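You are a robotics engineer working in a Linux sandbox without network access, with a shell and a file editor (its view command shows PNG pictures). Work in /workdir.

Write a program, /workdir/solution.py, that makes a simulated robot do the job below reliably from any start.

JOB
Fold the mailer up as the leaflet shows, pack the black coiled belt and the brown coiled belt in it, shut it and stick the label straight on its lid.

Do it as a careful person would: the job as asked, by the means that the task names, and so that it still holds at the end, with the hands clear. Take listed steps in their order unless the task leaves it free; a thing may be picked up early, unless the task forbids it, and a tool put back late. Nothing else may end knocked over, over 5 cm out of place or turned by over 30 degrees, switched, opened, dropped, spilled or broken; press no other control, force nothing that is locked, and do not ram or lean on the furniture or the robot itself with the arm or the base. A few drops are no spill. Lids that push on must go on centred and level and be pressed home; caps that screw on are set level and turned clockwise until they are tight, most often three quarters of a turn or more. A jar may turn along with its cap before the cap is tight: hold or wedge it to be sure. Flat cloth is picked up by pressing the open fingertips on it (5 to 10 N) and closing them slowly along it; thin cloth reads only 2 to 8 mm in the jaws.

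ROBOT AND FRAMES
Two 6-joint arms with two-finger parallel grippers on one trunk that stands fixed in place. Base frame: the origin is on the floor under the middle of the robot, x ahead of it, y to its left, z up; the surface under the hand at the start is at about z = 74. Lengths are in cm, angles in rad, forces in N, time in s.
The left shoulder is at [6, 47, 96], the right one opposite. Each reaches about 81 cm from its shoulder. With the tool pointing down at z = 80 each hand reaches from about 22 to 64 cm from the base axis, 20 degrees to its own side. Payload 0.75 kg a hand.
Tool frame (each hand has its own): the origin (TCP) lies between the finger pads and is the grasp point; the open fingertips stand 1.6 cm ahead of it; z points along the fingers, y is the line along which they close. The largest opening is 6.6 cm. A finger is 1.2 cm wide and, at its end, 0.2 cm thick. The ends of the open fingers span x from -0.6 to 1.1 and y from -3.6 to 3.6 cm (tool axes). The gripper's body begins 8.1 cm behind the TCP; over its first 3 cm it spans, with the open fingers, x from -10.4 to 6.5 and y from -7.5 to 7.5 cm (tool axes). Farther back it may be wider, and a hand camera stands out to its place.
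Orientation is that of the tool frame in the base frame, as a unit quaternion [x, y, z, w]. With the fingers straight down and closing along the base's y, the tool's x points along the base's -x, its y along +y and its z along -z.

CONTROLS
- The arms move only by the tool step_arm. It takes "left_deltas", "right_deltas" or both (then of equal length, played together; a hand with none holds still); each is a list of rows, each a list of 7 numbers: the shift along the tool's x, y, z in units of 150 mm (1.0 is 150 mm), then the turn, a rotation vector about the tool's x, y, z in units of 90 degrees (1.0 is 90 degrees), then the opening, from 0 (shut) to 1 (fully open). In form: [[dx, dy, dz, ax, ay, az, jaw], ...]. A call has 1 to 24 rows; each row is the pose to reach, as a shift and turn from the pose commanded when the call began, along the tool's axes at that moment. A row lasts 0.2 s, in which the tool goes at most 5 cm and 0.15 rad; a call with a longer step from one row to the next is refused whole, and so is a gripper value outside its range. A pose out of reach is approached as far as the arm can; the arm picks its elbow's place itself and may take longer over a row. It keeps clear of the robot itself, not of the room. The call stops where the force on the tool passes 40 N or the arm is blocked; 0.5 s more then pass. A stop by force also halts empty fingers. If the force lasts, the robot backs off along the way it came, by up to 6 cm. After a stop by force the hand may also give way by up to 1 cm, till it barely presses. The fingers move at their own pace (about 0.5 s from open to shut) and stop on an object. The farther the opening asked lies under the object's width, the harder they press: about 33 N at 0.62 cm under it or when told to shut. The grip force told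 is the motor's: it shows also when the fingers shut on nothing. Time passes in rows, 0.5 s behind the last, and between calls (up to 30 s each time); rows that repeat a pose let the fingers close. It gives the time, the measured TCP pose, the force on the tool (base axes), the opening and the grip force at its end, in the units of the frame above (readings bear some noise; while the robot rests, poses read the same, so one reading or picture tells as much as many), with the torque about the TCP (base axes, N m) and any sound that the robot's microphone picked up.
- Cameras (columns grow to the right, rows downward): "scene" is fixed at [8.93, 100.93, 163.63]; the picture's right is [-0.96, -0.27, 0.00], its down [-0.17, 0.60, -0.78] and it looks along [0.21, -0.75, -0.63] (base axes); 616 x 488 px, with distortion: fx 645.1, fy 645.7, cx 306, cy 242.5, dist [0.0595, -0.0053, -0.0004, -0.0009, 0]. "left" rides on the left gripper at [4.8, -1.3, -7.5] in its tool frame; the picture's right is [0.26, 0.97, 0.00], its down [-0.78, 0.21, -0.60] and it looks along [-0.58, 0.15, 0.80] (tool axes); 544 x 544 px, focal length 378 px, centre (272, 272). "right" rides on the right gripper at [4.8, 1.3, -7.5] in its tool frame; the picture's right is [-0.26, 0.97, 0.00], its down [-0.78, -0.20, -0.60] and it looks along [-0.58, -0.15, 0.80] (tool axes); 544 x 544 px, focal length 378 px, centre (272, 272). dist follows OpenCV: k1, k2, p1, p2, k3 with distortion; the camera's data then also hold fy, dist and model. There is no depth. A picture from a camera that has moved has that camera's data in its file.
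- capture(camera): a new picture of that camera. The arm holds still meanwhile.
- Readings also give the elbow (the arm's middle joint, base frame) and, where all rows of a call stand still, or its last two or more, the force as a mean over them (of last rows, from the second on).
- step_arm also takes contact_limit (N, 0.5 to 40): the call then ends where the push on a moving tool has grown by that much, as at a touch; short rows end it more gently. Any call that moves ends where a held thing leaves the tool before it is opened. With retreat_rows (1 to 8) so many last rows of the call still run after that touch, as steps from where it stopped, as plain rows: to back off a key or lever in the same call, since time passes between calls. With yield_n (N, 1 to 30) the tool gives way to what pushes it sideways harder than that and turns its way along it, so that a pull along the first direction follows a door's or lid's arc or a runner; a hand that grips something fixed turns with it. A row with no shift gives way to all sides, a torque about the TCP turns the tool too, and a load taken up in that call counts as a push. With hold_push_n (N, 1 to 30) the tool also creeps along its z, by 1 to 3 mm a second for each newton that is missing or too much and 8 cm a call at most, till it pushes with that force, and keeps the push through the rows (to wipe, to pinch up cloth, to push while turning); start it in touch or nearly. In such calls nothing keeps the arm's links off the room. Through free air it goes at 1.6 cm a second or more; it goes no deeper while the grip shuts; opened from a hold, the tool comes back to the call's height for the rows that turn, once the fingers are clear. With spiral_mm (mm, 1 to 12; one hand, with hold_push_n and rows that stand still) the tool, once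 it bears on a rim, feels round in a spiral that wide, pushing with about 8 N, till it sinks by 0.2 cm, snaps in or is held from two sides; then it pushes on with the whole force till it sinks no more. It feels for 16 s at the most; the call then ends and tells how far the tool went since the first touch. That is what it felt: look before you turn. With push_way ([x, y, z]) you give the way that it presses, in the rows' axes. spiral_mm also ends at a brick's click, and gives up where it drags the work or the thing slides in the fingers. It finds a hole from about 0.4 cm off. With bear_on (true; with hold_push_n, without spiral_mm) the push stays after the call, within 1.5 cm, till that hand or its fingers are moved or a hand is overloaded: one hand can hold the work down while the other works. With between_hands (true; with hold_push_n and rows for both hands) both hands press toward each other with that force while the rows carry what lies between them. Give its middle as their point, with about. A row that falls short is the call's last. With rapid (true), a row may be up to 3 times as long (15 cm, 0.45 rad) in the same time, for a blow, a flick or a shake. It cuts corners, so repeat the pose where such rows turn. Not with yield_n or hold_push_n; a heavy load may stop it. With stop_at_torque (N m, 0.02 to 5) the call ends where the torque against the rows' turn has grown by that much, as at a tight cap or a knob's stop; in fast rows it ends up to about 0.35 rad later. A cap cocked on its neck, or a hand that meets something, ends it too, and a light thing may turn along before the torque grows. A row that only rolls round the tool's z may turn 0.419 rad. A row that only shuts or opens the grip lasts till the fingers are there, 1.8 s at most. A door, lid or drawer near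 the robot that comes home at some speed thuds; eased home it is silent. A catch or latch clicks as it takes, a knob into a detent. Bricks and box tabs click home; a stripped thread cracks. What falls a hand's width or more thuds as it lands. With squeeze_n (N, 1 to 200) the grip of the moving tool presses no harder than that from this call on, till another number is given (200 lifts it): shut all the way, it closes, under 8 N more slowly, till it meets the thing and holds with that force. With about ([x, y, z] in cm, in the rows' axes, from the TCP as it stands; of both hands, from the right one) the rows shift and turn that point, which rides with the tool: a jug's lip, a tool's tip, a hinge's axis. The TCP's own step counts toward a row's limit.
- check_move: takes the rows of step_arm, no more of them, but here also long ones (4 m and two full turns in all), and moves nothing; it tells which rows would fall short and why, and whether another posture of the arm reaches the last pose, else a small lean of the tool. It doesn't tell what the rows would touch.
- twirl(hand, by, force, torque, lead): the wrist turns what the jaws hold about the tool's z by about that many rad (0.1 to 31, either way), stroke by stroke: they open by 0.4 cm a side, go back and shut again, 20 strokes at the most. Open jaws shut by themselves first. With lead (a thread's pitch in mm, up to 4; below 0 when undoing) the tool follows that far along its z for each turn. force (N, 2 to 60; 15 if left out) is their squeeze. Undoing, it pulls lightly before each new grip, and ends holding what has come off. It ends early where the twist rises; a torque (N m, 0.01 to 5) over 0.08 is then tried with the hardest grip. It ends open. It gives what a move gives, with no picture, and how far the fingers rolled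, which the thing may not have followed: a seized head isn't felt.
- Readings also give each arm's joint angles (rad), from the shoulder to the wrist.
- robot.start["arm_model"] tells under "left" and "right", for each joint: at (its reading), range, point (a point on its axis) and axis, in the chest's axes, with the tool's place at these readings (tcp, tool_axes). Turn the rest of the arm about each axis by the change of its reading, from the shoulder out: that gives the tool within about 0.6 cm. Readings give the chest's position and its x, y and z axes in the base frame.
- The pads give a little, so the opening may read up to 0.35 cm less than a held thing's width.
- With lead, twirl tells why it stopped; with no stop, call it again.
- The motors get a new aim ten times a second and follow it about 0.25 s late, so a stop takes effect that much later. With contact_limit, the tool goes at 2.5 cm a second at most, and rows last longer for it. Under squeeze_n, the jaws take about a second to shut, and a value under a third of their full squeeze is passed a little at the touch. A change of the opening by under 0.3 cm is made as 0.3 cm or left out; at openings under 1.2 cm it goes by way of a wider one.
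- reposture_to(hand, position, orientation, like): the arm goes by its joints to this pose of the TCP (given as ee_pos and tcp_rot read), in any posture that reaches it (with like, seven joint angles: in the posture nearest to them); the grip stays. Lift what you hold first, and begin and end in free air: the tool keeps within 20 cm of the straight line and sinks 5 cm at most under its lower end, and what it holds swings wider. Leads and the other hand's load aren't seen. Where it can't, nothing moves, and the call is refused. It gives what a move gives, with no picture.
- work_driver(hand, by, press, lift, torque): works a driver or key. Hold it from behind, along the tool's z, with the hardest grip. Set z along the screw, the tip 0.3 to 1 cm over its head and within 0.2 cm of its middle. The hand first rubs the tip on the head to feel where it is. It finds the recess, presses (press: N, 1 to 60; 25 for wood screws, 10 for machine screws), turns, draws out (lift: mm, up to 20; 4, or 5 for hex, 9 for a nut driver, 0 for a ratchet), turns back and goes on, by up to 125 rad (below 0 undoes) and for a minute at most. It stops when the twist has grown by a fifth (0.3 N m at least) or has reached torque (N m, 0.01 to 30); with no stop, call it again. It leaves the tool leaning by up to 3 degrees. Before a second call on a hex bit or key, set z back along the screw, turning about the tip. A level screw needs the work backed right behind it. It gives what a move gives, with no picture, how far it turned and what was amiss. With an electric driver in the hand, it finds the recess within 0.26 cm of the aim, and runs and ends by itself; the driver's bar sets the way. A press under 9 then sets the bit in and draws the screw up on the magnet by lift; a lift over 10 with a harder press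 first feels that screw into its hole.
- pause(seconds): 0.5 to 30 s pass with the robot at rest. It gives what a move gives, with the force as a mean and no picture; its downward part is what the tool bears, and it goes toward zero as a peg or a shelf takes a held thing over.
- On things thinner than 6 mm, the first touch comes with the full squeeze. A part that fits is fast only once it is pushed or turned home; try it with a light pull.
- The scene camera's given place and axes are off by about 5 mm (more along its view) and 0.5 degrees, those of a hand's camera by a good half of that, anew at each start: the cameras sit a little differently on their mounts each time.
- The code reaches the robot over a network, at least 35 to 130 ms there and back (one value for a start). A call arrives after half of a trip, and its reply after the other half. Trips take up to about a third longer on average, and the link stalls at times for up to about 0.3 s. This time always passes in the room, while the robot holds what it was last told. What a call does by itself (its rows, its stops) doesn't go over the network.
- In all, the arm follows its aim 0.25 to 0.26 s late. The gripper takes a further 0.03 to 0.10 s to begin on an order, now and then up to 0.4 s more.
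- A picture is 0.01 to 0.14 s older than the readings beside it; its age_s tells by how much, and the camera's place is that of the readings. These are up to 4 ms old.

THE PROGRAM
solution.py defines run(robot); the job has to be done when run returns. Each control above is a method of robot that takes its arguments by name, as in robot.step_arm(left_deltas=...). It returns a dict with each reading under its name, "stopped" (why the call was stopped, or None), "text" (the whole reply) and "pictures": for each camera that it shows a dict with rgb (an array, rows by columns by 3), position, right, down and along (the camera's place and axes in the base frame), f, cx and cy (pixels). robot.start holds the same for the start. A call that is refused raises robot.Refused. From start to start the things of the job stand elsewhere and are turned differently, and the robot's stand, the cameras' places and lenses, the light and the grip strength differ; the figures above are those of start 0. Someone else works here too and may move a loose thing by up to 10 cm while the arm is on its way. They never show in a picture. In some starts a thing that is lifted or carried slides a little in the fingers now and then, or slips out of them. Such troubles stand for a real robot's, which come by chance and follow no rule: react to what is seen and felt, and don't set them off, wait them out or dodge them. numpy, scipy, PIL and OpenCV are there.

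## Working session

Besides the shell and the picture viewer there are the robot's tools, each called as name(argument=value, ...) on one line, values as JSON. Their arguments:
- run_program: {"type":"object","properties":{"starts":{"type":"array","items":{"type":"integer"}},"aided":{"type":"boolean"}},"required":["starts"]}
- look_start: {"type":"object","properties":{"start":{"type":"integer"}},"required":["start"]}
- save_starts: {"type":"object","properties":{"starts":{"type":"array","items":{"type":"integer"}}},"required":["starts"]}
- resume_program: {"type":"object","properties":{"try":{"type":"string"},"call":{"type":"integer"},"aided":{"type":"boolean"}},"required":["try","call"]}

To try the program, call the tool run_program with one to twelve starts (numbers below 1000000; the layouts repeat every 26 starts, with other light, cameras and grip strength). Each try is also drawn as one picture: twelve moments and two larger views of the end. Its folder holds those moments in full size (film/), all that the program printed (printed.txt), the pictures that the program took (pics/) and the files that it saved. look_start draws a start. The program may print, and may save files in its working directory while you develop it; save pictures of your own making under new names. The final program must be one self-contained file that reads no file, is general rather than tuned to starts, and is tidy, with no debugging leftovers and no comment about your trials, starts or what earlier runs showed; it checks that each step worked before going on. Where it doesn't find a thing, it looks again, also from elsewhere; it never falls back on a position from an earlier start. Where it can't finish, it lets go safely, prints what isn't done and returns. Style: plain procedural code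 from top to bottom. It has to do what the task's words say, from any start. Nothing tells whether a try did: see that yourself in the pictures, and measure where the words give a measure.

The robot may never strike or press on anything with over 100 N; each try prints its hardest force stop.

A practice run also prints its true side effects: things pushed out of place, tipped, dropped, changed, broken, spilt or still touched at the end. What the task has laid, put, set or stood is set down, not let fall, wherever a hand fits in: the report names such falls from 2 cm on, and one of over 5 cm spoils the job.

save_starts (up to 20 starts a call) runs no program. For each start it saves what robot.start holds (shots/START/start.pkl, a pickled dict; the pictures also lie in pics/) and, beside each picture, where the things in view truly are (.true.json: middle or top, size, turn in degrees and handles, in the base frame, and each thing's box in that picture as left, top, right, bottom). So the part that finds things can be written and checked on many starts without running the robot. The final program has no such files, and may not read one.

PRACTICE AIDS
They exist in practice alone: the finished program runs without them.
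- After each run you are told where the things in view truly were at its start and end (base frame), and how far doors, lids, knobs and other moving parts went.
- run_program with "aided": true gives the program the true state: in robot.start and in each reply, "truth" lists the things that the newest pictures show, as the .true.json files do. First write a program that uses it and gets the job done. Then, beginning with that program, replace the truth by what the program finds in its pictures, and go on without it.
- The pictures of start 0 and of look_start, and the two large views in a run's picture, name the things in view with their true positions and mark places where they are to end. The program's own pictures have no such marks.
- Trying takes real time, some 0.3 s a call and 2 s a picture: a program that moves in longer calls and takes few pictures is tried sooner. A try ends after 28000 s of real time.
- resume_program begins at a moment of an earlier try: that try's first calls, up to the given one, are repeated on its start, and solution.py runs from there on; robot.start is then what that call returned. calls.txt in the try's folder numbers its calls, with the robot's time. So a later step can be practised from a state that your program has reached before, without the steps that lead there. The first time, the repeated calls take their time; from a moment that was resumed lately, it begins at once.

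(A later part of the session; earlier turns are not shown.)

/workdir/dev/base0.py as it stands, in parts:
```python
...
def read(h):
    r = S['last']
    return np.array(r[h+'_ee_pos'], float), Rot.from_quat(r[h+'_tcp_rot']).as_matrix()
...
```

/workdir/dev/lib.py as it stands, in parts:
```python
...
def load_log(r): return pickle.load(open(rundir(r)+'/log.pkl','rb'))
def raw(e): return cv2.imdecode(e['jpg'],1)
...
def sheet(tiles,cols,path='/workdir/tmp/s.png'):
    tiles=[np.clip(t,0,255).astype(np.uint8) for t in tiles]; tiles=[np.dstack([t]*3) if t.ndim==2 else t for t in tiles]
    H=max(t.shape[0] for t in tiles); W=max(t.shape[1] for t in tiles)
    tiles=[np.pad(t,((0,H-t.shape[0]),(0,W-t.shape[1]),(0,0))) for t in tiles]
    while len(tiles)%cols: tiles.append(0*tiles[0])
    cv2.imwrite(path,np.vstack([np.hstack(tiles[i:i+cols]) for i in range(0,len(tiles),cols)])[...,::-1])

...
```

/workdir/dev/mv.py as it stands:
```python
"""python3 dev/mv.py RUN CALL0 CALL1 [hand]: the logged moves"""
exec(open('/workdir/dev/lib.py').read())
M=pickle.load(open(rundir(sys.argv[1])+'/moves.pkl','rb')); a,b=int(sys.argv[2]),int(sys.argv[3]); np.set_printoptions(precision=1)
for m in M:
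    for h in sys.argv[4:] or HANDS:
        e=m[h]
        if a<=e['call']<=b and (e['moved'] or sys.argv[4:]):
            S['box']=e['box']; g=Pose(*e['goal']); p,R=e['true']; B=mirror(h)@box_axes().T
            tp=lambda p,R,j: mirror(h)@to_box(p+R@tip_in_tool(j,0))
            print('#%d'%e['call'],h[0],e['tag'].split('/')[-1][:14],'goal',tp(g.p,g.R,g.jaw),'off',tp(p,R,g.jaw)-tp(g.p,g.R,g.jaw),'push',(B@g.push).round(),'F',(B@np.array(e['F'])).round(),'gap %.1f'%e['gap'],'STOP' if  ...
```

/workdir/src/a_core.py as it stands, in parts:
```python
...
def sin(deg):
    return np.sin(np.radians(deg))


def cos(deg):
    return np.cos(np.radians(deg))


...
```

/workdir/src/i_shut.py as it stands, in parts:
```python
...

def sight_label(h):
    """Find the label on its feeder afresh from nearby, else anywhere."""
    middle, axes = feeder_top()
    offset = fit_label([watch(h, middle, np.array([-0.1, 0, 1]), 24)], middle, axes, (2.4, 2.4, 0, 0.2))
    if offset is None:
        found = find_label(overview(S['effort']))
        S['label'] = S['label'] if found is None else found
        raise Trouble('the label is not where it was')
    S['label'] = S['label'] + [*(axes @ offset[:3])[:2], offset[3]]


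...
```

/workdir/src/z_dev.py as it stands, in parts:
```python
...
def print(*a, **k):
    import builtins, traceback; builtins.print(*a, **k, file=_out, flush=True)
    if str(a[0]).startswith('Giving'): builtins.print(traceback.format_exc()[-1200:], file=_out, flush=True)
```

```bash
cd /workdir && for d in runs/09[68]_* runs/105_*; do if grep -q "sight_held_label/fit_label" $d/out.txt 2>/dev/null; then echo "${d#runs/} $(grep 'peel_label lean' $d/out.txt | tail -1 | sed 's/.*lean//') | $(grep 'peel_label/fit_label' $d/out.txt | tail -1| sed 's/.*label \[/[/') | $(grep 'sight_held_label/fit_label' $d/out.txt | tail -1 | sed 's/.*label \[/[/')"; fi; done; sed -n '604,607p' runs/105_start1017/calls.txt | cut -c1-300; ls runs/105_start1017/film; cat dev/pics.py
```

```text
096_start286  (52, -5) | [-0.18  0.29  0.    0.  ] 0.99 | [ 0.38 -0.1   0.08 -1.07] 0.79
096_start287  (52, -5) | [-0.18 -0.12  0.22  0.  ] 0.98 | [ 0.03  0.57  0.16 -0.36] 0.79
096_start290  (52, 5) | [-0.06 -0.23  0.24  0.  ] 0.96 | [ 0.12 -0.38  0.53 -6.8 ] 0.75
096_start292  (52, -5) | [-0.15  0.23  0.15  0.  ] 0.97 | [ 0.35  0.1   0.37 -1.07] 0.82
096_start293  (52, -5) | [-0.11 -0.05  0.18  0.  ] 0.98 | [-0.15  0.05  0.67 -0.72] 0.78
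096_start294  (52, -5) | [-0.15 -0.05  0.24  0.  ] 0.93 | [ 0.07  0.12  0.09 -0.72] 0.74
096_start296  (52, -15) | [-0.01  0.05  0.27  0.  ] 0.87 | [-0.2  -0.1   0.03 -1.79] 0.68
096_start297  (52, -5) | [0.11 0.05 0.03 0.  ] 0.95 | [-0.15  0.35  0.21 -0.72] 0.69
096_start298  (52, -5) | [-0.12 -0.08  0.17  0.  ] 0.95 | [-0.35  0.03  0.41 -0.72] 0.75
096_start299  (52, -5) | [-0.09  0.09  0.32  0.  ] 0.9 | [ 0.35 -0.03  0.12 -0.72] 0.82
096_start300  (52, -5) | [0.08 0.05 0.38 0.  ] 0.94 | [-0.38  0.33  0.27 -1.07] 0.77
098_start288  (32, -10) | [0.24 0.03 0.06 0.  ] 0.96 | [-0.05  0.42  0.   -1.43] 0.82
098_start314  (32, -10) | [0.39 0.17 0.21 0.  ] 0.98 | [-0.2   0.03 -0.17  1.79] 0.8
098_start315  (36, -5) | [ 0.45  0.29 -0.12  0.  ] 0.96 | [-1.5   0.12 -0.55  1.07] 0.67
098_start317  (52, -5) | [-0.06  0.02  0.36  0.  ] 0.94 | [ 0.27 -0.05 -0.09 -1.79] 0.79
098_start321  (36, -15) | [-0.04  0.05  0.09  0.  ] 0.93 | [-0.25  0.12 -0.08 -0.72] 0.75
098_start327  (52, -10) | [-0.07  0.    0.24  0.  ] 0.96 | [ 0.17  0.2   0.19 -0.36] 0.84
098_start328  (52, -5) | [0.09 0.24 0.03 0.  ] 0.99 | [-0.07  0.22 -0.07 -1.07] 0.74
098_start329  (36, -5) | [0.32 0.48 0.17 0.  ] 0.96 | [ 0.18 -0.23  0.23 -3.22] 0.82
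098_start330  (52, -10) | [ 0.02 -0.02  0.23  0.  ] 0.91 | [-0.15  0.33 -0.3  -0.36] 0.76
098_start331  (52, -5) | [-0.12 -0.06 -0.02  0.  ] 0.99 | [-0.17  0.47 -0.12  0.36] 0.8
098_start332  (52, -5) | [-0.19  0.17  0.25  0.  ] 0.95 | [ 0.53 -0.27 -0.03 -1.07] 0.8
098_start336  (52, -5) | [-0.22  0.11  0.11  0.  ] 0.99 | [ 0.3   0.4   0.39 -0.36] 0.81
105_start1014  (52, -5) | [-0.11  0.44  0.    0.  ] 0.99 | [ 0.23  0.07  0.07 -0.36] 0.81
105_start1015  (52, -5) | [-0.24 -0.11  0.19  0.  ] 0.95 | [-0.03  0.45 -0.17  0.  ] 0.78
105_start1016  (36, -5) | [ 0.39 -0.05  0.12  0.  ] 0.99 | [-0.88  0.28 -0.18 -0.72] 0.82
105_start1017  (36, -5) | [ 0.3   0.12 -0.07  0.  ] 0.97 | [-1.35  0.12  0.16 -1.07] 0.79
105_start1018  (52, 5) | [-0.12 -0.03  0.24  0.  ] 0.96 | [ 0.17  0.33  0.32 -0.72] 0.79
105_start1019  (52, -5) | [-0.12  0.11  0.49  0.  ] 0.93 | [0.25 0.47 0.16 0.  ] 0.78
105_start1020  (52, -5) | [-0.15 -0.08  0.22  0.  ] 0.93 | [0.18 0.72 0.17 0.  ] 0.81
105_start1021  (52, -5) | [-0.01 -0.02  0.11  0.  ] 0.98 | [-0.55  0.35 -0.17 -0.36] 0.8
105_start1022  (52, -5) | [-0.3   0.2   0.35  0.  ] 0.92 | [ 0.57  0.1  -0.26  1.43] 0.81
105_start1023  (32, -5) | [ 0.14 -0.09  0.    0.  ] 0.95 | [-0.55  0.25 -0.26 -0.72] 0.78
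105_start1024  (52, -15) | [-0.03  0.08  0.33  0.  ] 0.87 | [ 0.3   0.33  0.07 -0.36] 0.75
604 1651.4 s step_arm
605 1653.7 s step_arm
606 1655.2 s step_arm
607 1657.8 s step_arm
00_0s.png
01_43s.png
02_122s.png
03_183s.png
04_293s.png
05_414s.png
06_648s.png
07_895s.png
08_1117s.png
09_1316s.png
10_1625s.png
11_1871s.png
"""python3 dev/pics.py RUN CALL... : logged pictures at or before these calls"""
exec(open('/workdir/dev/lib.py').read())
L=load_log(sys.argv[1]); tiles=[]
for c in sys.argv[2:]:
    e=[e for e in L if e['call']<=int(c)][-1]; im=raw(e).copy(); im=np.uint8(255*(im/255.)**0.8)
    cv2.putText(im,'%d %s'%(e['call'],e['tag'][-30:]),(4,16),0,0.5,(255,255,0),1); tiles.append(cv2.resize(im,(420,420),interpolation=cv2.INTER_AREA))
sheet(tiles,min(3,len(tiles)))
```

```bash
cd /workdir && cat > tmp/v.py <<'EOF'
exec(open('/workdir/dev/lib.py').read())
tiles=[]
for run in sys.argv[1:]:
    L=load_log(run)
    es=[e for e in L if 'peel_label' in e['tag'] and 'sight_label' not in e['tag']][-1:]+[e for e in L if 'sight_held' in e['tag']][-2:]
    for e in es:
        im=raw(e).copy(); im=np.uint8(255*(im/255.)**0.8)
        cv2.putText(im,'%s %d'%(run,e['call']),(4,16),0,0.5,(255,255,0),1); tiles.append(cv2.resize(im,(450,450),interpolation=cv2.INTER_AREA))
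sheet(tiles,3)
EOF
python3 tmp/v.py 105_start1017 105_start1014; python3 dev/mv.py 105_start1017 586 594 right;  python3 - <<'EOF'
import pickle, glob, numpy as np
np.set_printoptions(precision=1, suppress=True, linewidth=200)
for d in sorted(glob.glob('runs/098_*')+glob.glob('runs/105_*')):
    M = pickle.load(open(d+'/moves.pkl','rb'))
    ms=[m for m in M if m['left']['tag'].endswith('stick_label/lay_label') and m['right']['moved']]
    if len(ms)<3: continue
    row=[]
    for m in ms[:3]:
        b=m['left']['box']; c,s=np.cos(b[2]),np.sin(b[2]); R=np.array([[c,-s,0],[s,c,0],[0,0,1]])
        x=m['right']; p,Rr=x['true']; j=x['gap']
        t=[(p+Rr@[0.31,f*j/2,1.65]-[b[0],b[1],74])@R for f in (-1,1)]; t=min(t,key=lambda t:t[2])
        row+=[t, (np.array(x['F'])@R).round()]
    x=m['left']; p,Rr=x['true']
    print(d[5:], *row, 'L', (p+Rr@[0.31,0,1.65]-[b[0],b[1],74])@R, (np.array(x['F'])@R).round())
EOF
```

```text
#586 r travel goal [-19.5  35.8  21.2] off [-0.1 -0.1  0.2] push [0. 0. 0.] F [ 6. -3.  0.] gap 6.6 
#588 r travel goal [-21.   36.1   9.5] off [-0.3  0.1  0. ] push [0. 0. 0.] F [ 1. -1.  2.] gap 4.9 
#590 r peel_label goal [-19.7  36.1   8.1] off [-0.   0.1 -0. ] push [0. 0. 0.] F [1. 1. 1.] gap 0.0 
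#591 r peel_label goal [-16.8  35.8  13.7] off [-0.2 -0.   0.1] push [0. 0. 0.] F [ 1.  1. -3.] gap 0.0 
#592 r peel_label goal [-16.8  35.8  17.7] off [-0.1 -0.2  0. ] push [0. 0. 0.] F [ 0.  0. -3.] gap 0.0 
#593 r travel goal [-1.4  1.6 12.2] off [-0.  -0.2  0.1] push [0. 0. 0.] F [-4.  8.  2.] gap 0.0 
#594 r travel goal [-1.4  1.6 12.2] off [ 0.  -0.2  0.1] push [0. 0. 0.] F [-2.  6.  1.] gap 0.0 
098_start288 [-2.7 -2.5  6.9] [1. 1. 4.] [-2.6 -2.5  6.8] [-0.  1. -4.] [-7.3 -2.6  9.6] [ 5.  4. -6.] L [ 2.3 -2.   6.5] [ 0.  1. 15.]
098_start314 [-2.6 -2.1  6.7] [-1. -1.  3.] [-2.4 -2.   6.8] [ 1. -0. -3.] [-7.1 -2.1  9.6] [ 5.  7. -4.] L [ 2.3 -2.   6.5] [ 1. -2. 14.]
098_start315 [-1.5 -2.2  6.6] [-1. -1.  2.] [-1.7 -2.2  6.1] [-0.  1. -6.] [-5.7 -2.1  9.5] [ 5.  8. -4.] L [ 2.2 -2.1  6.5] [-2.  0. 14.]
098_start317 [-3.  -2.3  6.7] [-3. -6.  3.] [-2.9 -2.1  6.7] [-0.  1. -5.] [-7.6 -2.2  9.8] [ 4.  7. -5.] L [ 2.3 -2.   6.5] [ 2. -2. 13.]
098_start321 [-2.4 -2.2  6.8] [0. 1. 1.] [-2.5 -2.2  6.6] [ 1.  1. -5.] [-7.  -2.2  9.7] [ 4.  6. -4.] L [ 2.3 -1.8  6.5] [ 1.  1. 13.]
098_start327 [-2.9 -2.3  6.8] [-0. -0.  1.] [-2.9 -2.2  6.7] [ 1.  3. -4.] [-7.4 -2.2  9.8] [ 5.  6. -5.] L [ 2.2 -2.1  6.5] [ 1. -4. 14.]
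098_start328 [-2.6 -2.3  6.9] [-0.  1.  1.] [-2.7 -2.4  6.6] [-0.  0. -4.] [-7.2 -2.4  9.6] [ 4.  6. -5.] L [ 2.4 -2.   6.6] [-1.  2. 14.]
098_start329 [-2.9 -2.1  6.9] [-1. -3.  3.] [-3.  -2.1  6.7] [-2. -1. -3.] [-7.4 -2.   9.8] [ 4.  7. -4.] L [ 2.4 -2.   6.6] [ 1. -1. 13.]
098_start330 [-2.6 -2.4  6.7] [ 0. -0.  2.] [-2.6 -2.6  6.5] [-0. -1. -5.] [-7.2 -2.4  9.6] [ 4.  7. -5.] L [ 2.4 -2.   6.4] [ 1.  1. 14.]
098_start331 [-2.5 -2.6  6.8] [-1.  1.  2.] [-2.7 -2.6  6.5] [ 1.  1. -4.] [-7.1 -2.6  9.6] [ 5.  8. -4.] L [ 2.3 -2.   6.5] [ 2. -4. 12.]
098_start332 [-3.3 -1.9  6.9] [-3. -2.  4.] [-3.5 -1.9  6.5] [-1. -1. -3.] [-7.9 -1.9  9.8] [ 3.  8. -4.] L [ 2.4 -1.9  6.5] [-1.  2. 15.]
098_start336 [-3.2 -2.5  6.9] [-0. -1.  2.] [-3.2 -2.5  6.4] [ 0.  0. -4.] [-7.5 -2.4  9.7] [ 3.  8. -5.] L [ 2.3 -2.   6.4] [ 0. -1. 15.]
105_start1014 [-2.5 -1.8  6.9] [0. 1. 1.] [-2.4 -1.8  6.8] [ 1.  1. -4.] [-7.1 -1.8  9.6] [ 4.  7. -4.] L [ 2.3 -2.2  6.3] [ 0. -1. 13.]
105_start1015 [-2.4 -2.3  6.7] [-1. -2.  2.] [-2.5 -2.2  6.6] [ 0.  1. -5.] [-6.9 -2.2  9.8] [ 5.  6. -3.] L [ 2.4 -2.2  6.5] [ 0. -0. 14.]
105_start1016 [-1.5 -1.9  6.8] [1. 1. 1.] [-1.6 -2.   6.6] [ 1.  1. -5.] [-6.  -1.9  9.5] [ 6.  5. -5.] L [ 2.2 -2.1  6.4] [-1.  2. 14.]
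105_start1017 [-1.1 -1.9  6.5] [-2. -3.  3.] [-1.2 -1.8  6.5] [ 0.  1. -4.] [-3.7 -1.8  7.1] [-4. -6.  2.] L [ 1.8 -5.  13. ] [-0.  0. -2.]
105_start1018 [-2.5 -2.   6.9] [1. 2. 2.] [-2.5 -2.2  6.6] [ 0. -0. -4.] [-7.1 -2.   9.7] [ 4.  7. -5.] L [ 2.4 -2.2  6.6] [ 0.  0. 12.]
105_start1019 [-2.6 -2.1  6.9] [1. 1. 2.] [-2.7 -2.1  6.7] [ 1.  1. -3.] [-7.1 -2.1  9.7] [ 5.  5. -5.] L [ 2.3 -2.2  6.4] [ 2. -3. 13.]
105_start1020 [-2.6 -2.5  6.9] [-1.  1.  1.] [-2.7 -2.3  6.7] [ 1.  0. -4.] [-7.1 -2.3  9.9] [ 4.  7. -5.] L [ 2.4 -2.3  6.6] [ 4. -5. 12.]
105_start1021 [-1.8 -2.   6.8] [ 0. -1.  3.] [-1.7 -2.1  6.6] [ 0.  1. -5.] [-6.4 -2.   9.7] [ 3.  7. -4.] L [ 2.4 -2.1  6.3] [ 2. -1. 13.]
105_start1022 [-3.  -1.7  7. ] [1. 0. 2.] [-3.  -1.7  6.8] [ 1.  0. -4.] [-7.5 -1.8  9.7] [ 4.  6. -4.] L [ 2.4 -2.2  6.5] [ 1. -0. 14.]
105_start1023 [-1.8 -1.9  6.8] [-1. -2.  2.] [-1.9 -2.   6.6] [ 1.  2. -4.] [-6.4 -1.8  9.7] [ 4.  8. -5.] L [ 2.4 -2.3  6.4] [ 1. -2. 15.]
105_start1024 [-2.6 -2.   6.9] [1. 2. 2.] [-2.7 -2.   6.7] [ 1. -0. -3.] [-7.2 -2.   9.7] [ 5.  5. -4.] L [ 2.4 -2.1  6.5] [-0.  1. 15.]
```

View /workdir/tmp/s.png

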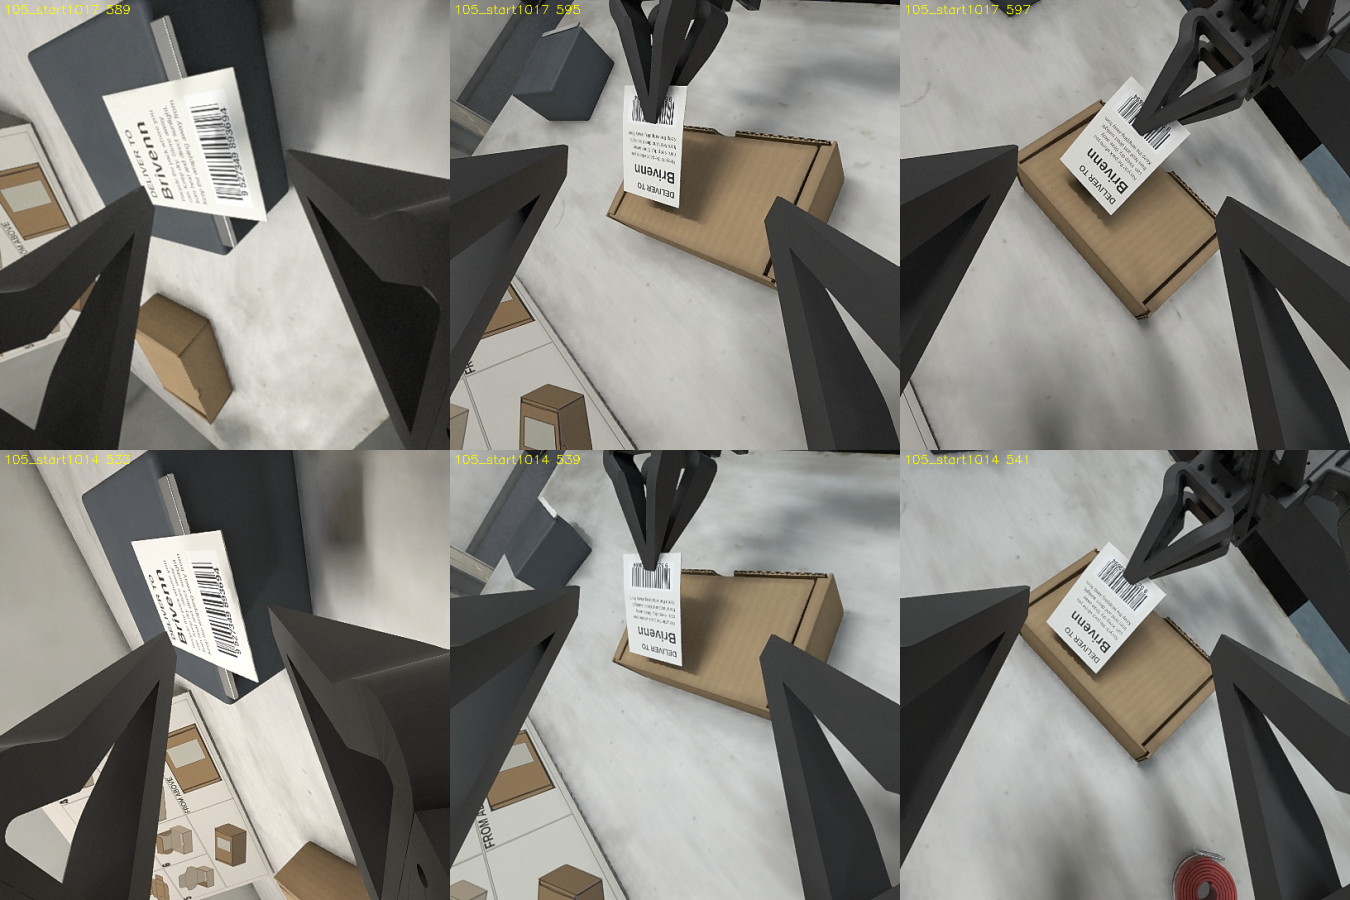

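```bash
cd /workdir && grep -n "" runs/105_start1013/out.txt | sed -n '1,22p' | cut -c1-170; echo ...; grep -n "t=1[67][0-9][0-9]" -B1 -A3 runs/105_start1013/out.txt | cut -c1-170 | head -40; python3 - <<'EOF'
import pickle, numpy as np
np.set_printoptions(precision=1, suppress=True, linewidth=200)
M = pickle.load(open('runs/105_start1013/moves.pkl','rb'))
for m in M:
    e=m['right']
    if 1775<e['t']<1810 and e['moved']:
        p,R=e['true']; print(e['call'], e['tag'][-30:], 'tip', p+R@[0.31,0,1.65], 'z', R[:,2].round(2), 'x', R[:,0].round(2), 'goal', e['goal'][0], 'F', e['F'], 'gap', e['gap'], str(e['stopped'])[:20])
EOF
```

```text
1:  ** calibrate/calibrate t=35 right hand out of reach, approac : row 17 (row 17: joint 6 at its end (1 is at the shoulder); short by 0.
2:  ** calibrate/calibrate t=36 right hand out of reach, approac : row 1 (row 1: joint 6 at its end (1 is at the shoulder); short by 1.5 
3:    calibrate/calibrate calibrated 0.52
4:    parking_place/handy handy 0.29
5:  ** anchor anchor/reposture_to
6:    parking_place/handy handy 0.07
7:  ** anchor anchor/reposture_to
8:Trying to put the black belt aside: missed the black belt
9:get_ready/recover t=181 #79 |  
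10:get_ready/recover t=196 #84 |  
11:Trying to put the black belt aside: the black belt has moved
12:get_ready/recover t=236 #101 |  
13:get_ready/recover t=252 #107 |  
14:get_ready t=269 #113 |  
15:  >> pick_up_back_wall ('right',) [ 39.9  -1.  -12.2] 2.25
16:    raise_back_wall/drag drag ([3, 18], np.float64(0.1)) ([3, 12], np.float64(0.1))
17:    raise_back_wall/drag lags [ 0.21 -0.31  0.06] [ 0.38 -0.43 -0.03] [ -3.86   2.39 -20.96] [  9.63  -5.64 -15.95]
18:fold_mailer/raise_back_wall t=327 #136 moved [ 0.3 -0.  -2. ] |  
19:  >> pick_up_back_wall ('right',) [ 39.2  -1.  -14.3] 2.24
20:    raise_back_wall/drag drag ([3, 18], np.float64(0.1)) ([-3, 18], np.float64(0.1))
21:    raise_back_wall/drag lags [ 0.38 -0.    0.01] [0.11 0.14 0.02] [ -6.06   0.   -20.19] [ -5.9    0.   -19.67]
22:fold_mailer/raise_back_wall t=387 #158 |  
...
83-  >> press_label ('left',) [43.3  4.1 37.9] 20.6
84:pack_belts/make_room_to_finish t=1611 #587 |  
85-  >> press_label ('left',) stay 20.77
86:pack_belts/make_room_to_finish t=1629 #593 |  
87-    pack_belt/handy handy 21.37
88-    parking_place/handy handy 21.37
89:pack_belt/look_inside t=1720 #625 |  
90-    look_inside/belts_inside shares {'black': np.float64(1.0), 'brown': np.float64(0.04)}
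91-    pack_belt/look_inside inside {'black': np.float64(3.0)}
92-    pack_belt/handy handy 0.0
93-Trying to pack the brown belt: the brown belt has moved
94:pack_belts/recover t=1752 #639 |   BOXERR [-0.2  0.4  0.6]
95:pack_belts/recover t=1768 #645 |  
96:pack_belt/look_inside t=1781 #650 |  
97-    look_inside/belts_inside shares {'black': np.float64(1.0), 'brown': np.float64(0.04)}
98-    pack_belt/look_inside inside {'black': np.float64(3.0)}
99-    pack_belt/handy handy 0.0
100:  ** pack_belt/pick_up_belt t=1799 stopped in row 8 (right hand) : the force on the tool passed its limit at 48 N (the readings are from 
101-Trying to pack the brown belt: stopped in row 8 (right hand): the force on the tool passed its limit at 48 N (the readings are from after the stop); the commanded pos
102-  ** anchor anchor/reposture_to
103-  ** anchor anchor/reposture_to
652 pick_up_belt/sight_belt/travel tip [ 44.5 -48.6  93.2] z [-0.2 -0.3 -0.9] x [-0.7 -0.7  0.3] goal [ 45.2 -48.1  94.9] F [-6.9, -0.4, -1.0] gap 6.6 
654 pack_belt/pick_up_belt/travel tip [ 49.5 -46.6  83.3] z [-0.4 -0.  -0.9] x [-0.9 -0.1  0.4] goal [ 50.  -48.1  83.7] F [-12.2, 3.9, 10.8] gap 6.6 
656 k_belts/pack_belt/pick_up_belt tip [ 48.6 -45.7  79.6] z [-0.3 -0.  -0.9] x [-0.9 -0.1  0.3] goal [ 49.5 -45.6  81. ] F [-1.2, 0.3, -0.2] gap 6.6 stopped in row 8 (ri
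660 recover/clear_hands/back_off tip [ 50.2 -45.7  83.9] z [-0.4 -0.  -0.9] x [-0.9 -0.1  0.4] goal [ 51.3 -45.5  85.7] F [0.1, 0.1, -3.2] gap 6.6 
662 back_off/park/travel tip [ 26.6 -36.1  99.7] z [ 0.  0. -1.] x [-1. -0. -0.] goal [ 27. -36. 101.] F [3.9, 1.2, 1.2] gap 6.6 
```

View /workdir/runs/105_start1013/film.png

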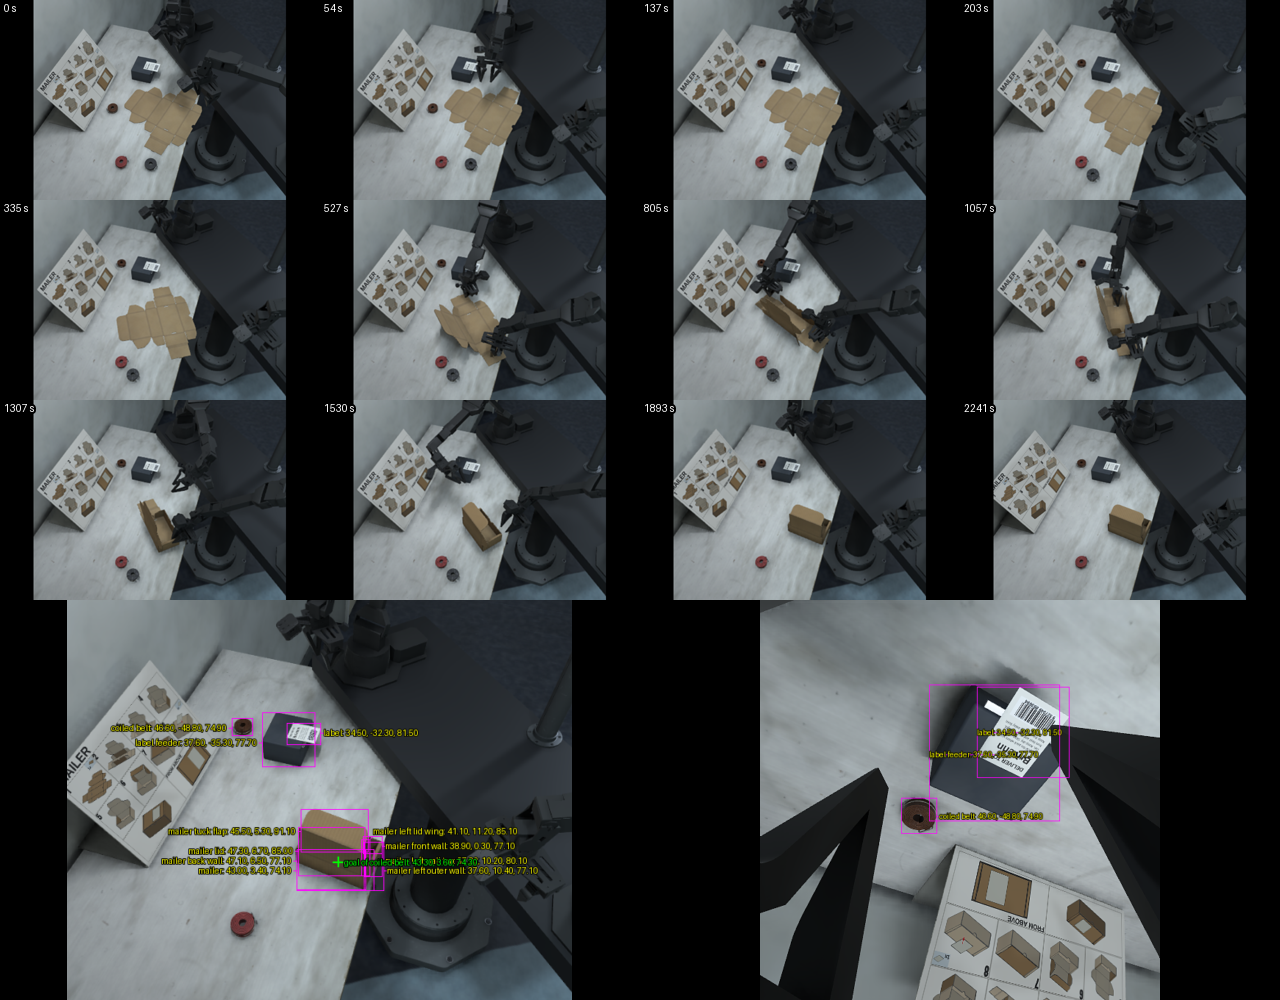

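```bash
cd /workdir && cat src/d_room.py
```

```text
# ---------------------------------------------------------------- keeping clear

def shell(near, far):
    """Points on a block between two rectangles (x from, x to, y from, y to, z)."""
    points, layers = [], np.linspace(near, far, int(abs(near[4] - far[4])) + 2)
    for x0, x1, y0, y1, z in layers:
        x, y = np.meshgrid(np.linspace(x0, x1, int(x1 - x0) + 2), np.linspace(y0, y1, int(y1 - y0) + 2))
        outer = np.isin(x, (x0, x1)) | np.isin(y, (y0, y1)) | (z == near[4])
        points += [(a, b, z) for a, b in zip(x[outer], y[outer])]
    return np.array(points)


def panel_points(outline):
    outline = np.float32(outline)
    grid = np.meshgrid(*[np.linspace(a, b, int((b - a) / 0.5) + 2) for a, b in zip(outline.min(0), outline.max(0))])
    return np.array([(x, y, CARD / 2) for x, y in np.reshape(grid, (2, -1)).T
                     if cv2.pointPolygonTest(outline, (float(x), float(y)), True) > -0.05])


FINGER = np.vstack([shell((-0.17, 0.79, 0, 0.2, 1.65), (-0.6, 1.1, 0, 0.35, 0.6)),
                    shell((-0.6, 1.1, 0, 0.35, 0.6), (-2.8, 2.8, 0, 2.6, -5)),
                    shell((-2.8, 2.8, 0, 2.6, -5), (-2.8, 2.8, 0, 2.6, -7.4))])
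HAND_BODY = np.vstack([shell((-2.6, 2.6, -7.6, 7.6, -7.4), (-2.6, 2.6, -7.6, 7.6, -10.3)),
                       shell((2.6, 6.5, -3, 3, -7), (2.6, 6.5, -3, 3, -9.5)),
                       shell((-11, -2.6, -2.2, 2.2, -9.5), (-11, -2.6, -2.2, 2.2, -13.5)),
                       shell((-3.2, 3.2, -3.2, 3.2, -10.3), (-3.2, 3.2, -3.2, 3.2, -23))[::2]])
PANEL_POINTS = {name: panel_points(panel[3]) for name, panel in PANELS.items()}


def hand_points(pose):
    finger = FINGER + pose.jaw * GAP / 2 * Y
    return np.vstack([finger, finger * [1, -1, 1], HAND_BODY]) @ pose.R.T + pose.p


def stacked(poses):
    return np.array([pose.p for pose in poses]), np.array([pose.R for pose in poses])


def mailer_points():
    return placed(np.vstack([folded(name, points, S['fold']) for name, points in PANEL_POINTS.items()]), S['box'])


def map_room(without=()):
    """Note for each place over the map how far it is from the leaflet, the feeder and the belts."""
    heights = S['leaflet'].copy()
    heights[(painted(FEEDER, S['label']) | painted(LABEL, S['label'])) > 0] = FEEDER_HEIGHT
    for colour, belt in S['belts'].items():
        if colour not in without and colour not in S['inside']:
            heights[np.linalg.norm(MAP[..., :2] - belt, axis=2) < BELT_RADIUS + 0.3] = BELT_HEIGHT
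    free = np.arange(0, 26, MAP_STEP) >= np.minimum(heights, 18)[..., None]
    S['room'] = np.float32(distance_transform_edt(free) - distance_transform_edt(~free) + 0.5 - free) * MAP_STEP


def room_gap(points):
    cells = np.clip(np.int32((points - MAP[0, 0]) / MAP_STEP + 0.5), 0, np.array(S['room'].shape) - 1)
    return S['room'][cells[..., 0], cells[..., 1], cells[..., 2]]


def trunk_gap(points):
    return np.maximum(points[..., 0] - 16.2, points[..., 2] - 87.5)


def hand_gap(points):
    return np.minimum(room_gap(points), trunk_gap(points))


def edge_gap(points):
    """How far in from the table's edge points lie."""
    return points[..., :2] @ S['edge'][0] - S['edge'][1]


def lack(have, need):
    return np.maximum(need - have, 0) ** 2


def cramp(gaps, need):
    """The cost of gaps that are narrower than is comfortable."""
    return lack(gaps, need) + 20 * lack(gaps, 0.8)


def strain(h, p, R):
    """The cost of poses near or beyond the arm's limits."""
    spare = slack(h, p, R)
    return 50 * lack(spare, 0.2) + 1000 * lack(spare, 0.05)


def crowding(h):
    """A function that tells for poses of a hand how badly they crowd anything or strain the arm."""
    near = cKDTree(np.vstack([mailer_points(), hand_points(S[OTHER[h]]['goal'])]))

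    def measure(poses):
        points = np.array([hand_points(pose) for pose in poses])
        gaps = np.min([near.query(points, distance_upper_bound=2.5)[0], hand_gap(points), points[..., 2] - TABLE], 0)
        return cramp(gaps.min(1), 2.5) + strain(h, *stacked(poses))
    return measure


def leg(h, a, b):
    """Poses on a straight line from a to b, with the wrist turning the way that its joints allow."""
    q0, q1 = inverse(h, a.p, a.R), inverse(h, b.p, b.R)
    n = int(max(np.linalg.norm(b.p - a.p) / 2, abs(q1 - q0).max() / 0.2)) + 1
    return [between(a, b, t)._replace(R=forward(h, q0 + (q1 - q0) * t)[1]) for t in np.arange(1, n) / n] + [b]


def travel(h, pose):
    """Go to a pose through free air, by the clearest of some ways."""
    if 'rehearsal' in S:
        S[h]['goal'] = pose
        return S['rehearsal'][h].append(pose)
    anchor(h)
    first, measure, out = S[h]['goal']._replace(push=np.zeros(3)), crowding(h), SIDE[h] * box_axes()[:, 1]

    def cost(a, b):
        return measure(leg(h, a, b)).sum() + 0.05 * np.linalg.norm(b.p - a.p)

    def stand_offs(end):
        back, front = -end.R[:, 2], -box_axes()[:, 0]
        return [end._replace(p=end.p + by) for by in (0, 6 * Z, 7 * back, 13 * Z, 4 * back + 9 * out + 4 * Z,
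                                                      6 * back + 13 * out + 10 * Z, 5 * back + 5 * front + 12 * Z)]
    starts, ends = [(cost(first, a), a) for a in stand_offs(first)], [(cost(b, pose), b) for b in stand_offs(pose)]
    best = (np.inf, None, None)
    for least, a, b in sorted([(c + d, a, b) for c, a in starts for d, b in ends], key=lambda way: way[0]):
        if least + 0.05 * np.linalg.norm(b.p - a.p) < best[0] - 0.2:
            best = min(best, (least + cost(a, b), a, b), key=lambda way: way[0])
    _, a, b = best
    move(step=4, **{h: [way for way in (a, *leg(h, a, b)[1:-1:2], b, pose) if way is not first]})
    anchor(h)


def park(h):
    if 'room' not in S:
        move(step=4, **{h: park_pose(h)})
    elif 'rehearsal' not in S:
        travel(h, park_pose(h)._replace(jaw=float(S[h]['holds'] != 'label')))


# ---------------------------------------------------------------- finding room for a step

def rehearse(steps, sliding=False):
    """Think steps through: the poses that each hand would take and the points that the mailer would cover."""
    before = dict(S)
    S.update({key: copy.copy(S[key]) for key in ('fold', 'belts', 'locked', 'tries', *HANDS)},
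             rehearsal=dict(left=[], right=[], card=[], sliding=sliding))
    try:
        for step, *args in steps:
            step(*args)
        S['rehearsal']['card'].append(mailer_points())
        return S['rehearsal']
    finally:
        S.clear()
        S.update(before)


def undersides(clouds):
    """Of many points, the lowest over each square cm."""
    points = np.vstack(clouds)
    points = points[np.argsort(points[:, 2])]
    return points[np.unique(np.round(points[:, :2]) @ [1000, 1], return_index=True)[1]]


def carried(points, boxes):
    """Where points get to that ride with the mailer to each of several places."""
    turns = Rotation.from_rotvec(boxes[:, 2:] * Z).as_matrix()
    return to_box(points) @ turns.transpose(0, 2, 1) + np.c_[boxes[:, :2], np.full(len(boxes), TABLE)][:, None]


def strain_at(h, poses, boxes):
    """The worst strain of poses that ride with the mailer, for each of several places."""
    (p, R), turns = stacked(poses), Rotation.from_rotvec((boxes[:, 2:] - S['box'][2]) * Z).as_matrix()
    return strain(h, carried(p, boxes), turns[:, None] @ R).max(1)


def place_cost(steps):
    """A function that tells for places of the mailer how cramped and strained some steps would be there."""
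    need = rehearse(steps)
    poses = {h: need[h][::1 + len(need[h]) // 80] + need[h][-1:] + [S[h]['goal']] * (S[h]['holds'] == 'pinch')
             for h in HANDS}
    hands = undersides([hand_points(pose) for h in HANDS for pose in poses[h]])
    card = undersides([mailer_points(), *need['card']])[::2]
    feet = np.vstack([hands[hands[:, 2] < TABLE + 0.7], placed([(x, y, 0) for x, y in PANELS['floor'][3]], S['box'])])
    return lambda boxes: (cramp(hand_gap(carried(hands, boxes)).min(1), 2)
                          + cramp(room_gap(carried(card, boxes)).min(1), 1.7)
                          + cramp(edge_gap(carried(feet, boxes)).min(1), 2.5)
                          + sum(strain_at(h, poses[h], boxes) for h in HANDS if poses[h]))


def best_place(steps, later=()):
    """The cost and the place of the mailer at which some steps go best; later ones count for a little."""
    here, now = S['box'], place_cost(steps)
    if now(here[None])[0] < 0.9:
        return 0, here
    ahead = place_cost([*steps, *later]) if later else now
    load = undersides([mailer_points(), *(hand_points(S[h]['goal']) for h in HANDS if S[h]['holds'] == 'pinch')])[::2]
    room = min(1.0, room_gap(load).min())

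    def cost(boxes):
        sweep = np.min([room_gap(carried(load, here + t * (boxes - here))).min(1) for t in (0.2, 0.4, 0.6, 0.8)], 0)
        return (now(boxes) + 0.5 * np.log1p(ahead(boxes)) + 40 * lack(sweep, room)
                + 0.005 * np.linalg.norm((boxes - here) * [1, 1, 15], axis=1))
    grid, best = np.mgrid[-7:8, -7:8, -4:5].reshape(3, -1).T * [1, 1, 0.07], here
    for boxes in (3 * grid, grid[abs(grid[:, :2]).max(1) < 5]):
        best = best + boxes[cost(best + boxes).argmin()]
    stay, go = now(np.array([here, best]))
    return (go, best) if go < 0.8 * stay - 0.3 else (stay, here)


def watch(h, target, way, distance):
    """Take a picture of a point from about this direction."""
    rng, now = np.random.default_rng(0), inverse(h, *S[h]['goal'][:2])
    poses = [viewing_pose(target, distance, rng.normal(-way[:2] / way[2], 0.45), rng.uniform(-150, 150))
             for _ in range(400)]
    p, R = stacked(poses)
    costs = (12 * np.linalg.norm(R @ unit([0.42, 0, -0.9]) - unit(way), axis=1) + 500 * lack(slack(h, p, R), 0.25)
             + 0.5 * np.linalg.norm(inverse(h, p, R).T - now, axis=1) + 2 * lack(1.3, abs(inverse(h, p, R)[3]))
             + 0.3 * lack((p + R @ MOUNT[0])[:, 0], 19))
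    few = np.argsort(costs)[:25]
    travel(h, poses[few[np.argmin(costs[few] + 2 * crowding(h)([poses[i] for i in few]))]])
    return look(h)
```

```bash
cd /workdir && grep -n "leaflet" src/*.py | head -20; sed -n '/^MAP_STEP/,$p' src/c_setup.py | head -150; cat dev/lib.py
```

```text
src/c_setup.py:135:def find_leaflet(rgb):
src/c_setup.py:136:    """The heights of the leaning leaflet over the map.  It shows by its pictures, which are card-coloured too."""
src/c_setup.py:152:    """Find the table's edge, the leaflet, the feeder and the belts.  True if all that is needed was seen."""
src/c_setup.py:156:    S['leaflet'] = find_leaflet(flat)
src/d_room.py:44:    """Note for each place over the map how far it is from the leaflet, the feeder and the belts."""
src/d_room.py:45:    heights = S['leaflet'].copy()
src/z_dev.py:72:    if 'leaflet' in S: map_room()
MAP_STEP = 0.5
MAP = np.stack([*np.meshgrid(np.arange(5, 90, MAP_STEP), np.arange(-60, 75, MAP_STEP), indexing='ij'),
                np.full((170, 270), TABLE)], -1)
BELT_RADIUS, BELT_HEIGHT, FEEDER_HEIGHT = 2.6, 1.8, 7.5
LABEL = np.array(both_sides([(-4, 3), (4, 3)]))
FEEDER = np.array(both_sides([(-1.65, 6), (10.15, 6)]))


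def steepness(view, points):
    """How steeply a camera looks down on points: 1 is straight down, 0 is out of the picture or behind a finger."""
    free, rays = np.ones(view['grey'].shape, np.uint8), points - view['place']
    if view['name'] in HANDS:
        free = cv2.fillPoly(free, FINGER_SHADES, 0)[:, ::SIDE[view['name']]]
    seen = sample(free, project(view, points), 0) * (rays @ view['axes'][:, 2] > 1)
    return -rays[..., 2] / np.linalg.norm(rays, axis=-1) * seen


def top_view(views, height):
    """The table from above, pieced together from the steepest views; true for things of this height."""
    points = MAP + height * Z
    steepest, rgb = np.zeros(MAP.shape[:2]), np.zeros(MAP.shape, np.float32)
    for view in views:
        steep = steepness(view, points)
        take = steep > steepest
        rgb[take] = sample_rgb(view, project(view, points[take])) / np.percentile(view['grey'], 90)
        steepest = np.maximum(steepest, steep)
    return rgb


def card_and_table(rgb):
    """Masks of what is card-coloured and of what is as pale as the table, which counts as 1."""
    grey = rgb.mean(-1)
    share = (rgb[..., 0] - rgb[..., 2]) / (grey + 0.1)
    return (share > 0.2) & (share < 0.8) & (grey > 0.16), (abs(share) < 0.1) & (grey > 0.45)


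def painted(polygon, pose):
    """The cells of the map that a polygon covers."""
    cells = (polygon @ rot(2, pose[2])[:2, :2].T + pose[:2] - MAP[0, 0, :2]) / MAP_STEP
    return cv2.fillPoly(np.zeros(MAP.shape[:2], np.uint8), [np.int32(cells[:, ::-1] + 0.5)], 1)


def widened(mask, by):
    return distance_transform_edt(mask == 0) * MAP_STEP <= by


def drawn(polygon):
    return painted(polygon, np.r_[MAP[60, 60, :2], 0]) > 0


def locate(parts):
    """How well and where some `drawn` shapes together best cover the evidence (0 to 1) that goes with each."""
    best = (-1, None)
    for yaw in range(-180, 180, 3):
        score = 1
        for shape, evidence in parts:
            turned = cv2.warpAffine(np.float32(shape[:121, :121] / shape.sum()),
                                    cv2.getRotationMatrix2D((60, 60), yaw, 1), (121, 121))
            score = score * cv2.matchTemplate(np.pad(np.float32(evidence), 60), turned, cv2.TM_CCORR)
        i, j = np.unravel_index(score.argmax(), score.shape)
        best = max(best, (score[i, j], np.r_[MAP[i, j, :2], np.radians(yaw)]), key=lambda x: x[0])
    return best


def find_blank(views):
    """The rough place of the flat blank, or None."""
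    card, table = np.sum([card_and_table(top_view([view], 0)) for view in views], 0)
    share, blank = (card + 0.15) / (card + table + 0.3), drawn(OUTLINE)
    score, box = locate([(blank, share), (widened(blank, 3) & ~blank, 1 - share)])
    return box if score > 0.42 else None


def find_label(views):
    """The rough place of the printed label on its dark feeder, X pointing into the feeder, or None."""
    grey = top_view(views, FEEDER_HEIGHT).mean(2)
    pale, label, feeder = np.clip(grey * 4 - 1.7, 0, 1), drawn(LABEL), drawn(FEEDER)
    ink = cv2.dilate(np.uint8(cv2.morphologyEx(grey, cv2.MORPH_BLACKHAT, np.ones((4, 4))) > 0.12), np.ones((3, 3)))
    score, label = locate([(label, pale), (drawn(0.7 * LABEL), ink), (feeder & ~label, (1 - pale) * (grey > 0)),
                           (widened(feeder, 9) & ~widened(feeder, 5), grey > 0.4)])
    return label if score > 0.25 else None


def colour_of(place, views):
    """The colour of a belt that lies at a place, or None if it is no belt's."""
    ring = placed([[1.8 * cos(a), 1.8 * sin(a), BELT_HEIGHT] for a in range(0, 360, 15)], [*place, 0])
    arcs = [sample_rgb(view, project(view, ring[steepness(view, ring) > 0.6])) for view in views]
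    seen = [np.median(arc, 0) for arc in arcs if len(arc) > 11]
    if not seen:
        return None
    red, green, blue = np.exp(np.mean(np.log(np.array(seen) + 1), 0))
    if red < 1.12 * green:
        return 'black'
    if red > 1.45 * green + 2 * (green - blue):
        return 'red'
    return 'brown' if red - green > 1.4 * (green - blue) else None


def find_belts(views):
    """The rough places of the belts, by colour: dark rings with something paler all round."""
    green = top_view(views, BELT_HEIGHT)[..., 1]
    x, y = np.mgrid[-9:10, -9:10] * MAP_STEP
    radius, contrasts = np.hypot(x, y), []
    for a in range(0, 360, 45):
        sector = x * cos(a) + y * sin(a) > cos(25) * radius
        inner, outer = (cv2.filter2D(green, -1, np.float32(mask / mask.sum())) for mask in
                        (sector & (abs(radius - 1.7) < 0.6), sector & (abs(radius - 3.7) < 0.6)))
        contrasts.append((outer - inner) / (outer + 0.1) * (inner > 0.02))
    open_table = cv2.blur(np.float32(green > 0.45), (31, 31))
    score, belts = np.sort(contrasts, 0)[:4].mean(0) * np.minimum(1, 1.4 * open_table) ** 2, {}
    score[(MAP[..., :2] @ S['edge'][0] < S['edge'][1] + 2) | (np.linalg.norm(MAP[..., :2], axis=2) > 85)] = 0
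    score[painted(np.array(PANELS['floor'][3]), S['box']) > 0] = 0
    while score.max() > 0.3:
        place = MAP[np.unravel_index(score.argmax(), score.shape)][:2].copy()
        belts.setdefault(colour_of(place, views), place)
        score[np.linalg.norm(MAP[..., :2] - place, axis=2) < 2 * BELT_RADIUS] = 0
    belts.pop(None, None)
    return belts


def find_table_edge(rgb):
    """The table's near edge, as its inward normal and its distance from the robot."""
    card, table = card_and_table(rgb)
    near = (np.linalg.norm(MAP[..., :2] - [30, 0], axis=2) < 50) & (rgb.sum(2) > 0) & ~card
    cells, votes, lines = MAP[near][:, :2], np.where(table[near], 1, -1), []
    for angle in range(-80, 81):
        normal = np.array([cos(angle), sin(angle)])
        strips, depths = np.histogram(cells @ normal, np.arange(0, 45, MAP_STEP), weights=votes)
        steps = np.convolve(strips, [1] * 8 + [-1] * 8, 'valid')
        lines.append((steps.max(), normal, depths[steps.argmax() + 8]))
    return max(lines, key=lambda line: line[0])[1:]


def find_leaflet(rgb):
    """The heights of the leaning leaflet over the map.  It shows by its pictures, which are card-coloured too."""
    normal, edge = S['edge']
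    others = painted(OUTLINE, S['box'])
    for belt in S['belts'].values():
        others[np.linalg.norm(MAP[..., :2] - belt, axis=2) < BELT_RADIUS] = 1
    prints = card_and_table(rgb)[0] & ~widened(others, 3) & (MAP[..., :2] @ normal > edge + 25)
    prints = cv2.morphologyEx(prints.astype(np.uint8), cv2.MORPH_OPEN, np.ones((4, 4)))
    count, groups = cv2.connectedComponents(widened(prints, 6).astype(np.uint8))
    if count < 2:
        return np.zeros(prints.shape)
    cells = MAP[(groups == np.bincount(groups[prints > 0]).argmax()) & (prints > 0)][:, :2]
    hull = cv2.convexHull(np.float32(np.vstack([cells, cells + 30 * normal])))[:, 0]
    return 0.9 * MAP_STEP * distance_transform_edt(widened(painted(hull, np.zeros(3)), 5.5))


def survey(views):
    """Find the table's edge, the leaflet, the feeder and the belts.  True if all that is needed was seen."""
"""shared helpers for offline work"""
import pickle,sys,glob,json,numpy as np,cv2,os,time
for _f in sorted(glob.glob('/workdir/src/[a-y]_*.py'))+['/workdir/src/z_dev.py']: exec(compile(open(_f).read(),_f,'exec'),globals())
def rundir(r):
    r=str(r); return r if os.path.isdir(r) else sorted(glob.glob('/workdir/runs/'+r+('' if '_' in r else '_*')))[0]
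def load_log(r): return pickle.load(open(rundir(r)+'/log.pkl','rb'))
def raw(e): return cv2.imdecode(e['jpg'],1)
def logged_view(e):
    S.setdefault('white',{})[e['name']]=e['white']
    v=view_of(e['name'],{**e['pic'],'rgb':raw(e)}); v.update(e['view']); return v
def layout_truth(k):
    out=[]
    for f in glob.glob(f'/workdir/shots/{k%26}/pics/*.true.json'):
        for t in json.load(open(f))['things']:
            if not any(o['name']==t['name'] and o.get('centre')==t.get('centre') for o in out): out.append(t)
    return out
def sheet(tiles,cols,path='/workdir/tmp/s.png'):
    tiles=[np.clip(t,0,255).astype(np.uint8) for t in tiles]; tiles=[np.dstack([t]*3) if t.ndim==2 else t for t in tiles]
    H=max(t.shape[0] for t in tiles); W=max(t.shape[1] for t in tiles)
    tiles=[np.pad(t,((0,H-t.shape[0]),(0,W-t.shape[1]),(0,0))) for t in tiles]
    while len(tiles)%cols: tiles.append(0*tiles[0])
    cv2.imwrite(path,np.vstack([np.hstack(tiles[i:i+cols]) for i in range(0,len(tiles),cols)])[...,::-1])

class FakeRobot:
    n=0; start={}
    class Refused(Exception): pass
def offline(path):
    S.update(robot=FakeRobot(),reply={'left_finger_gap':0.8,'right_finger_gap':0.8}); load_state(path)
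```

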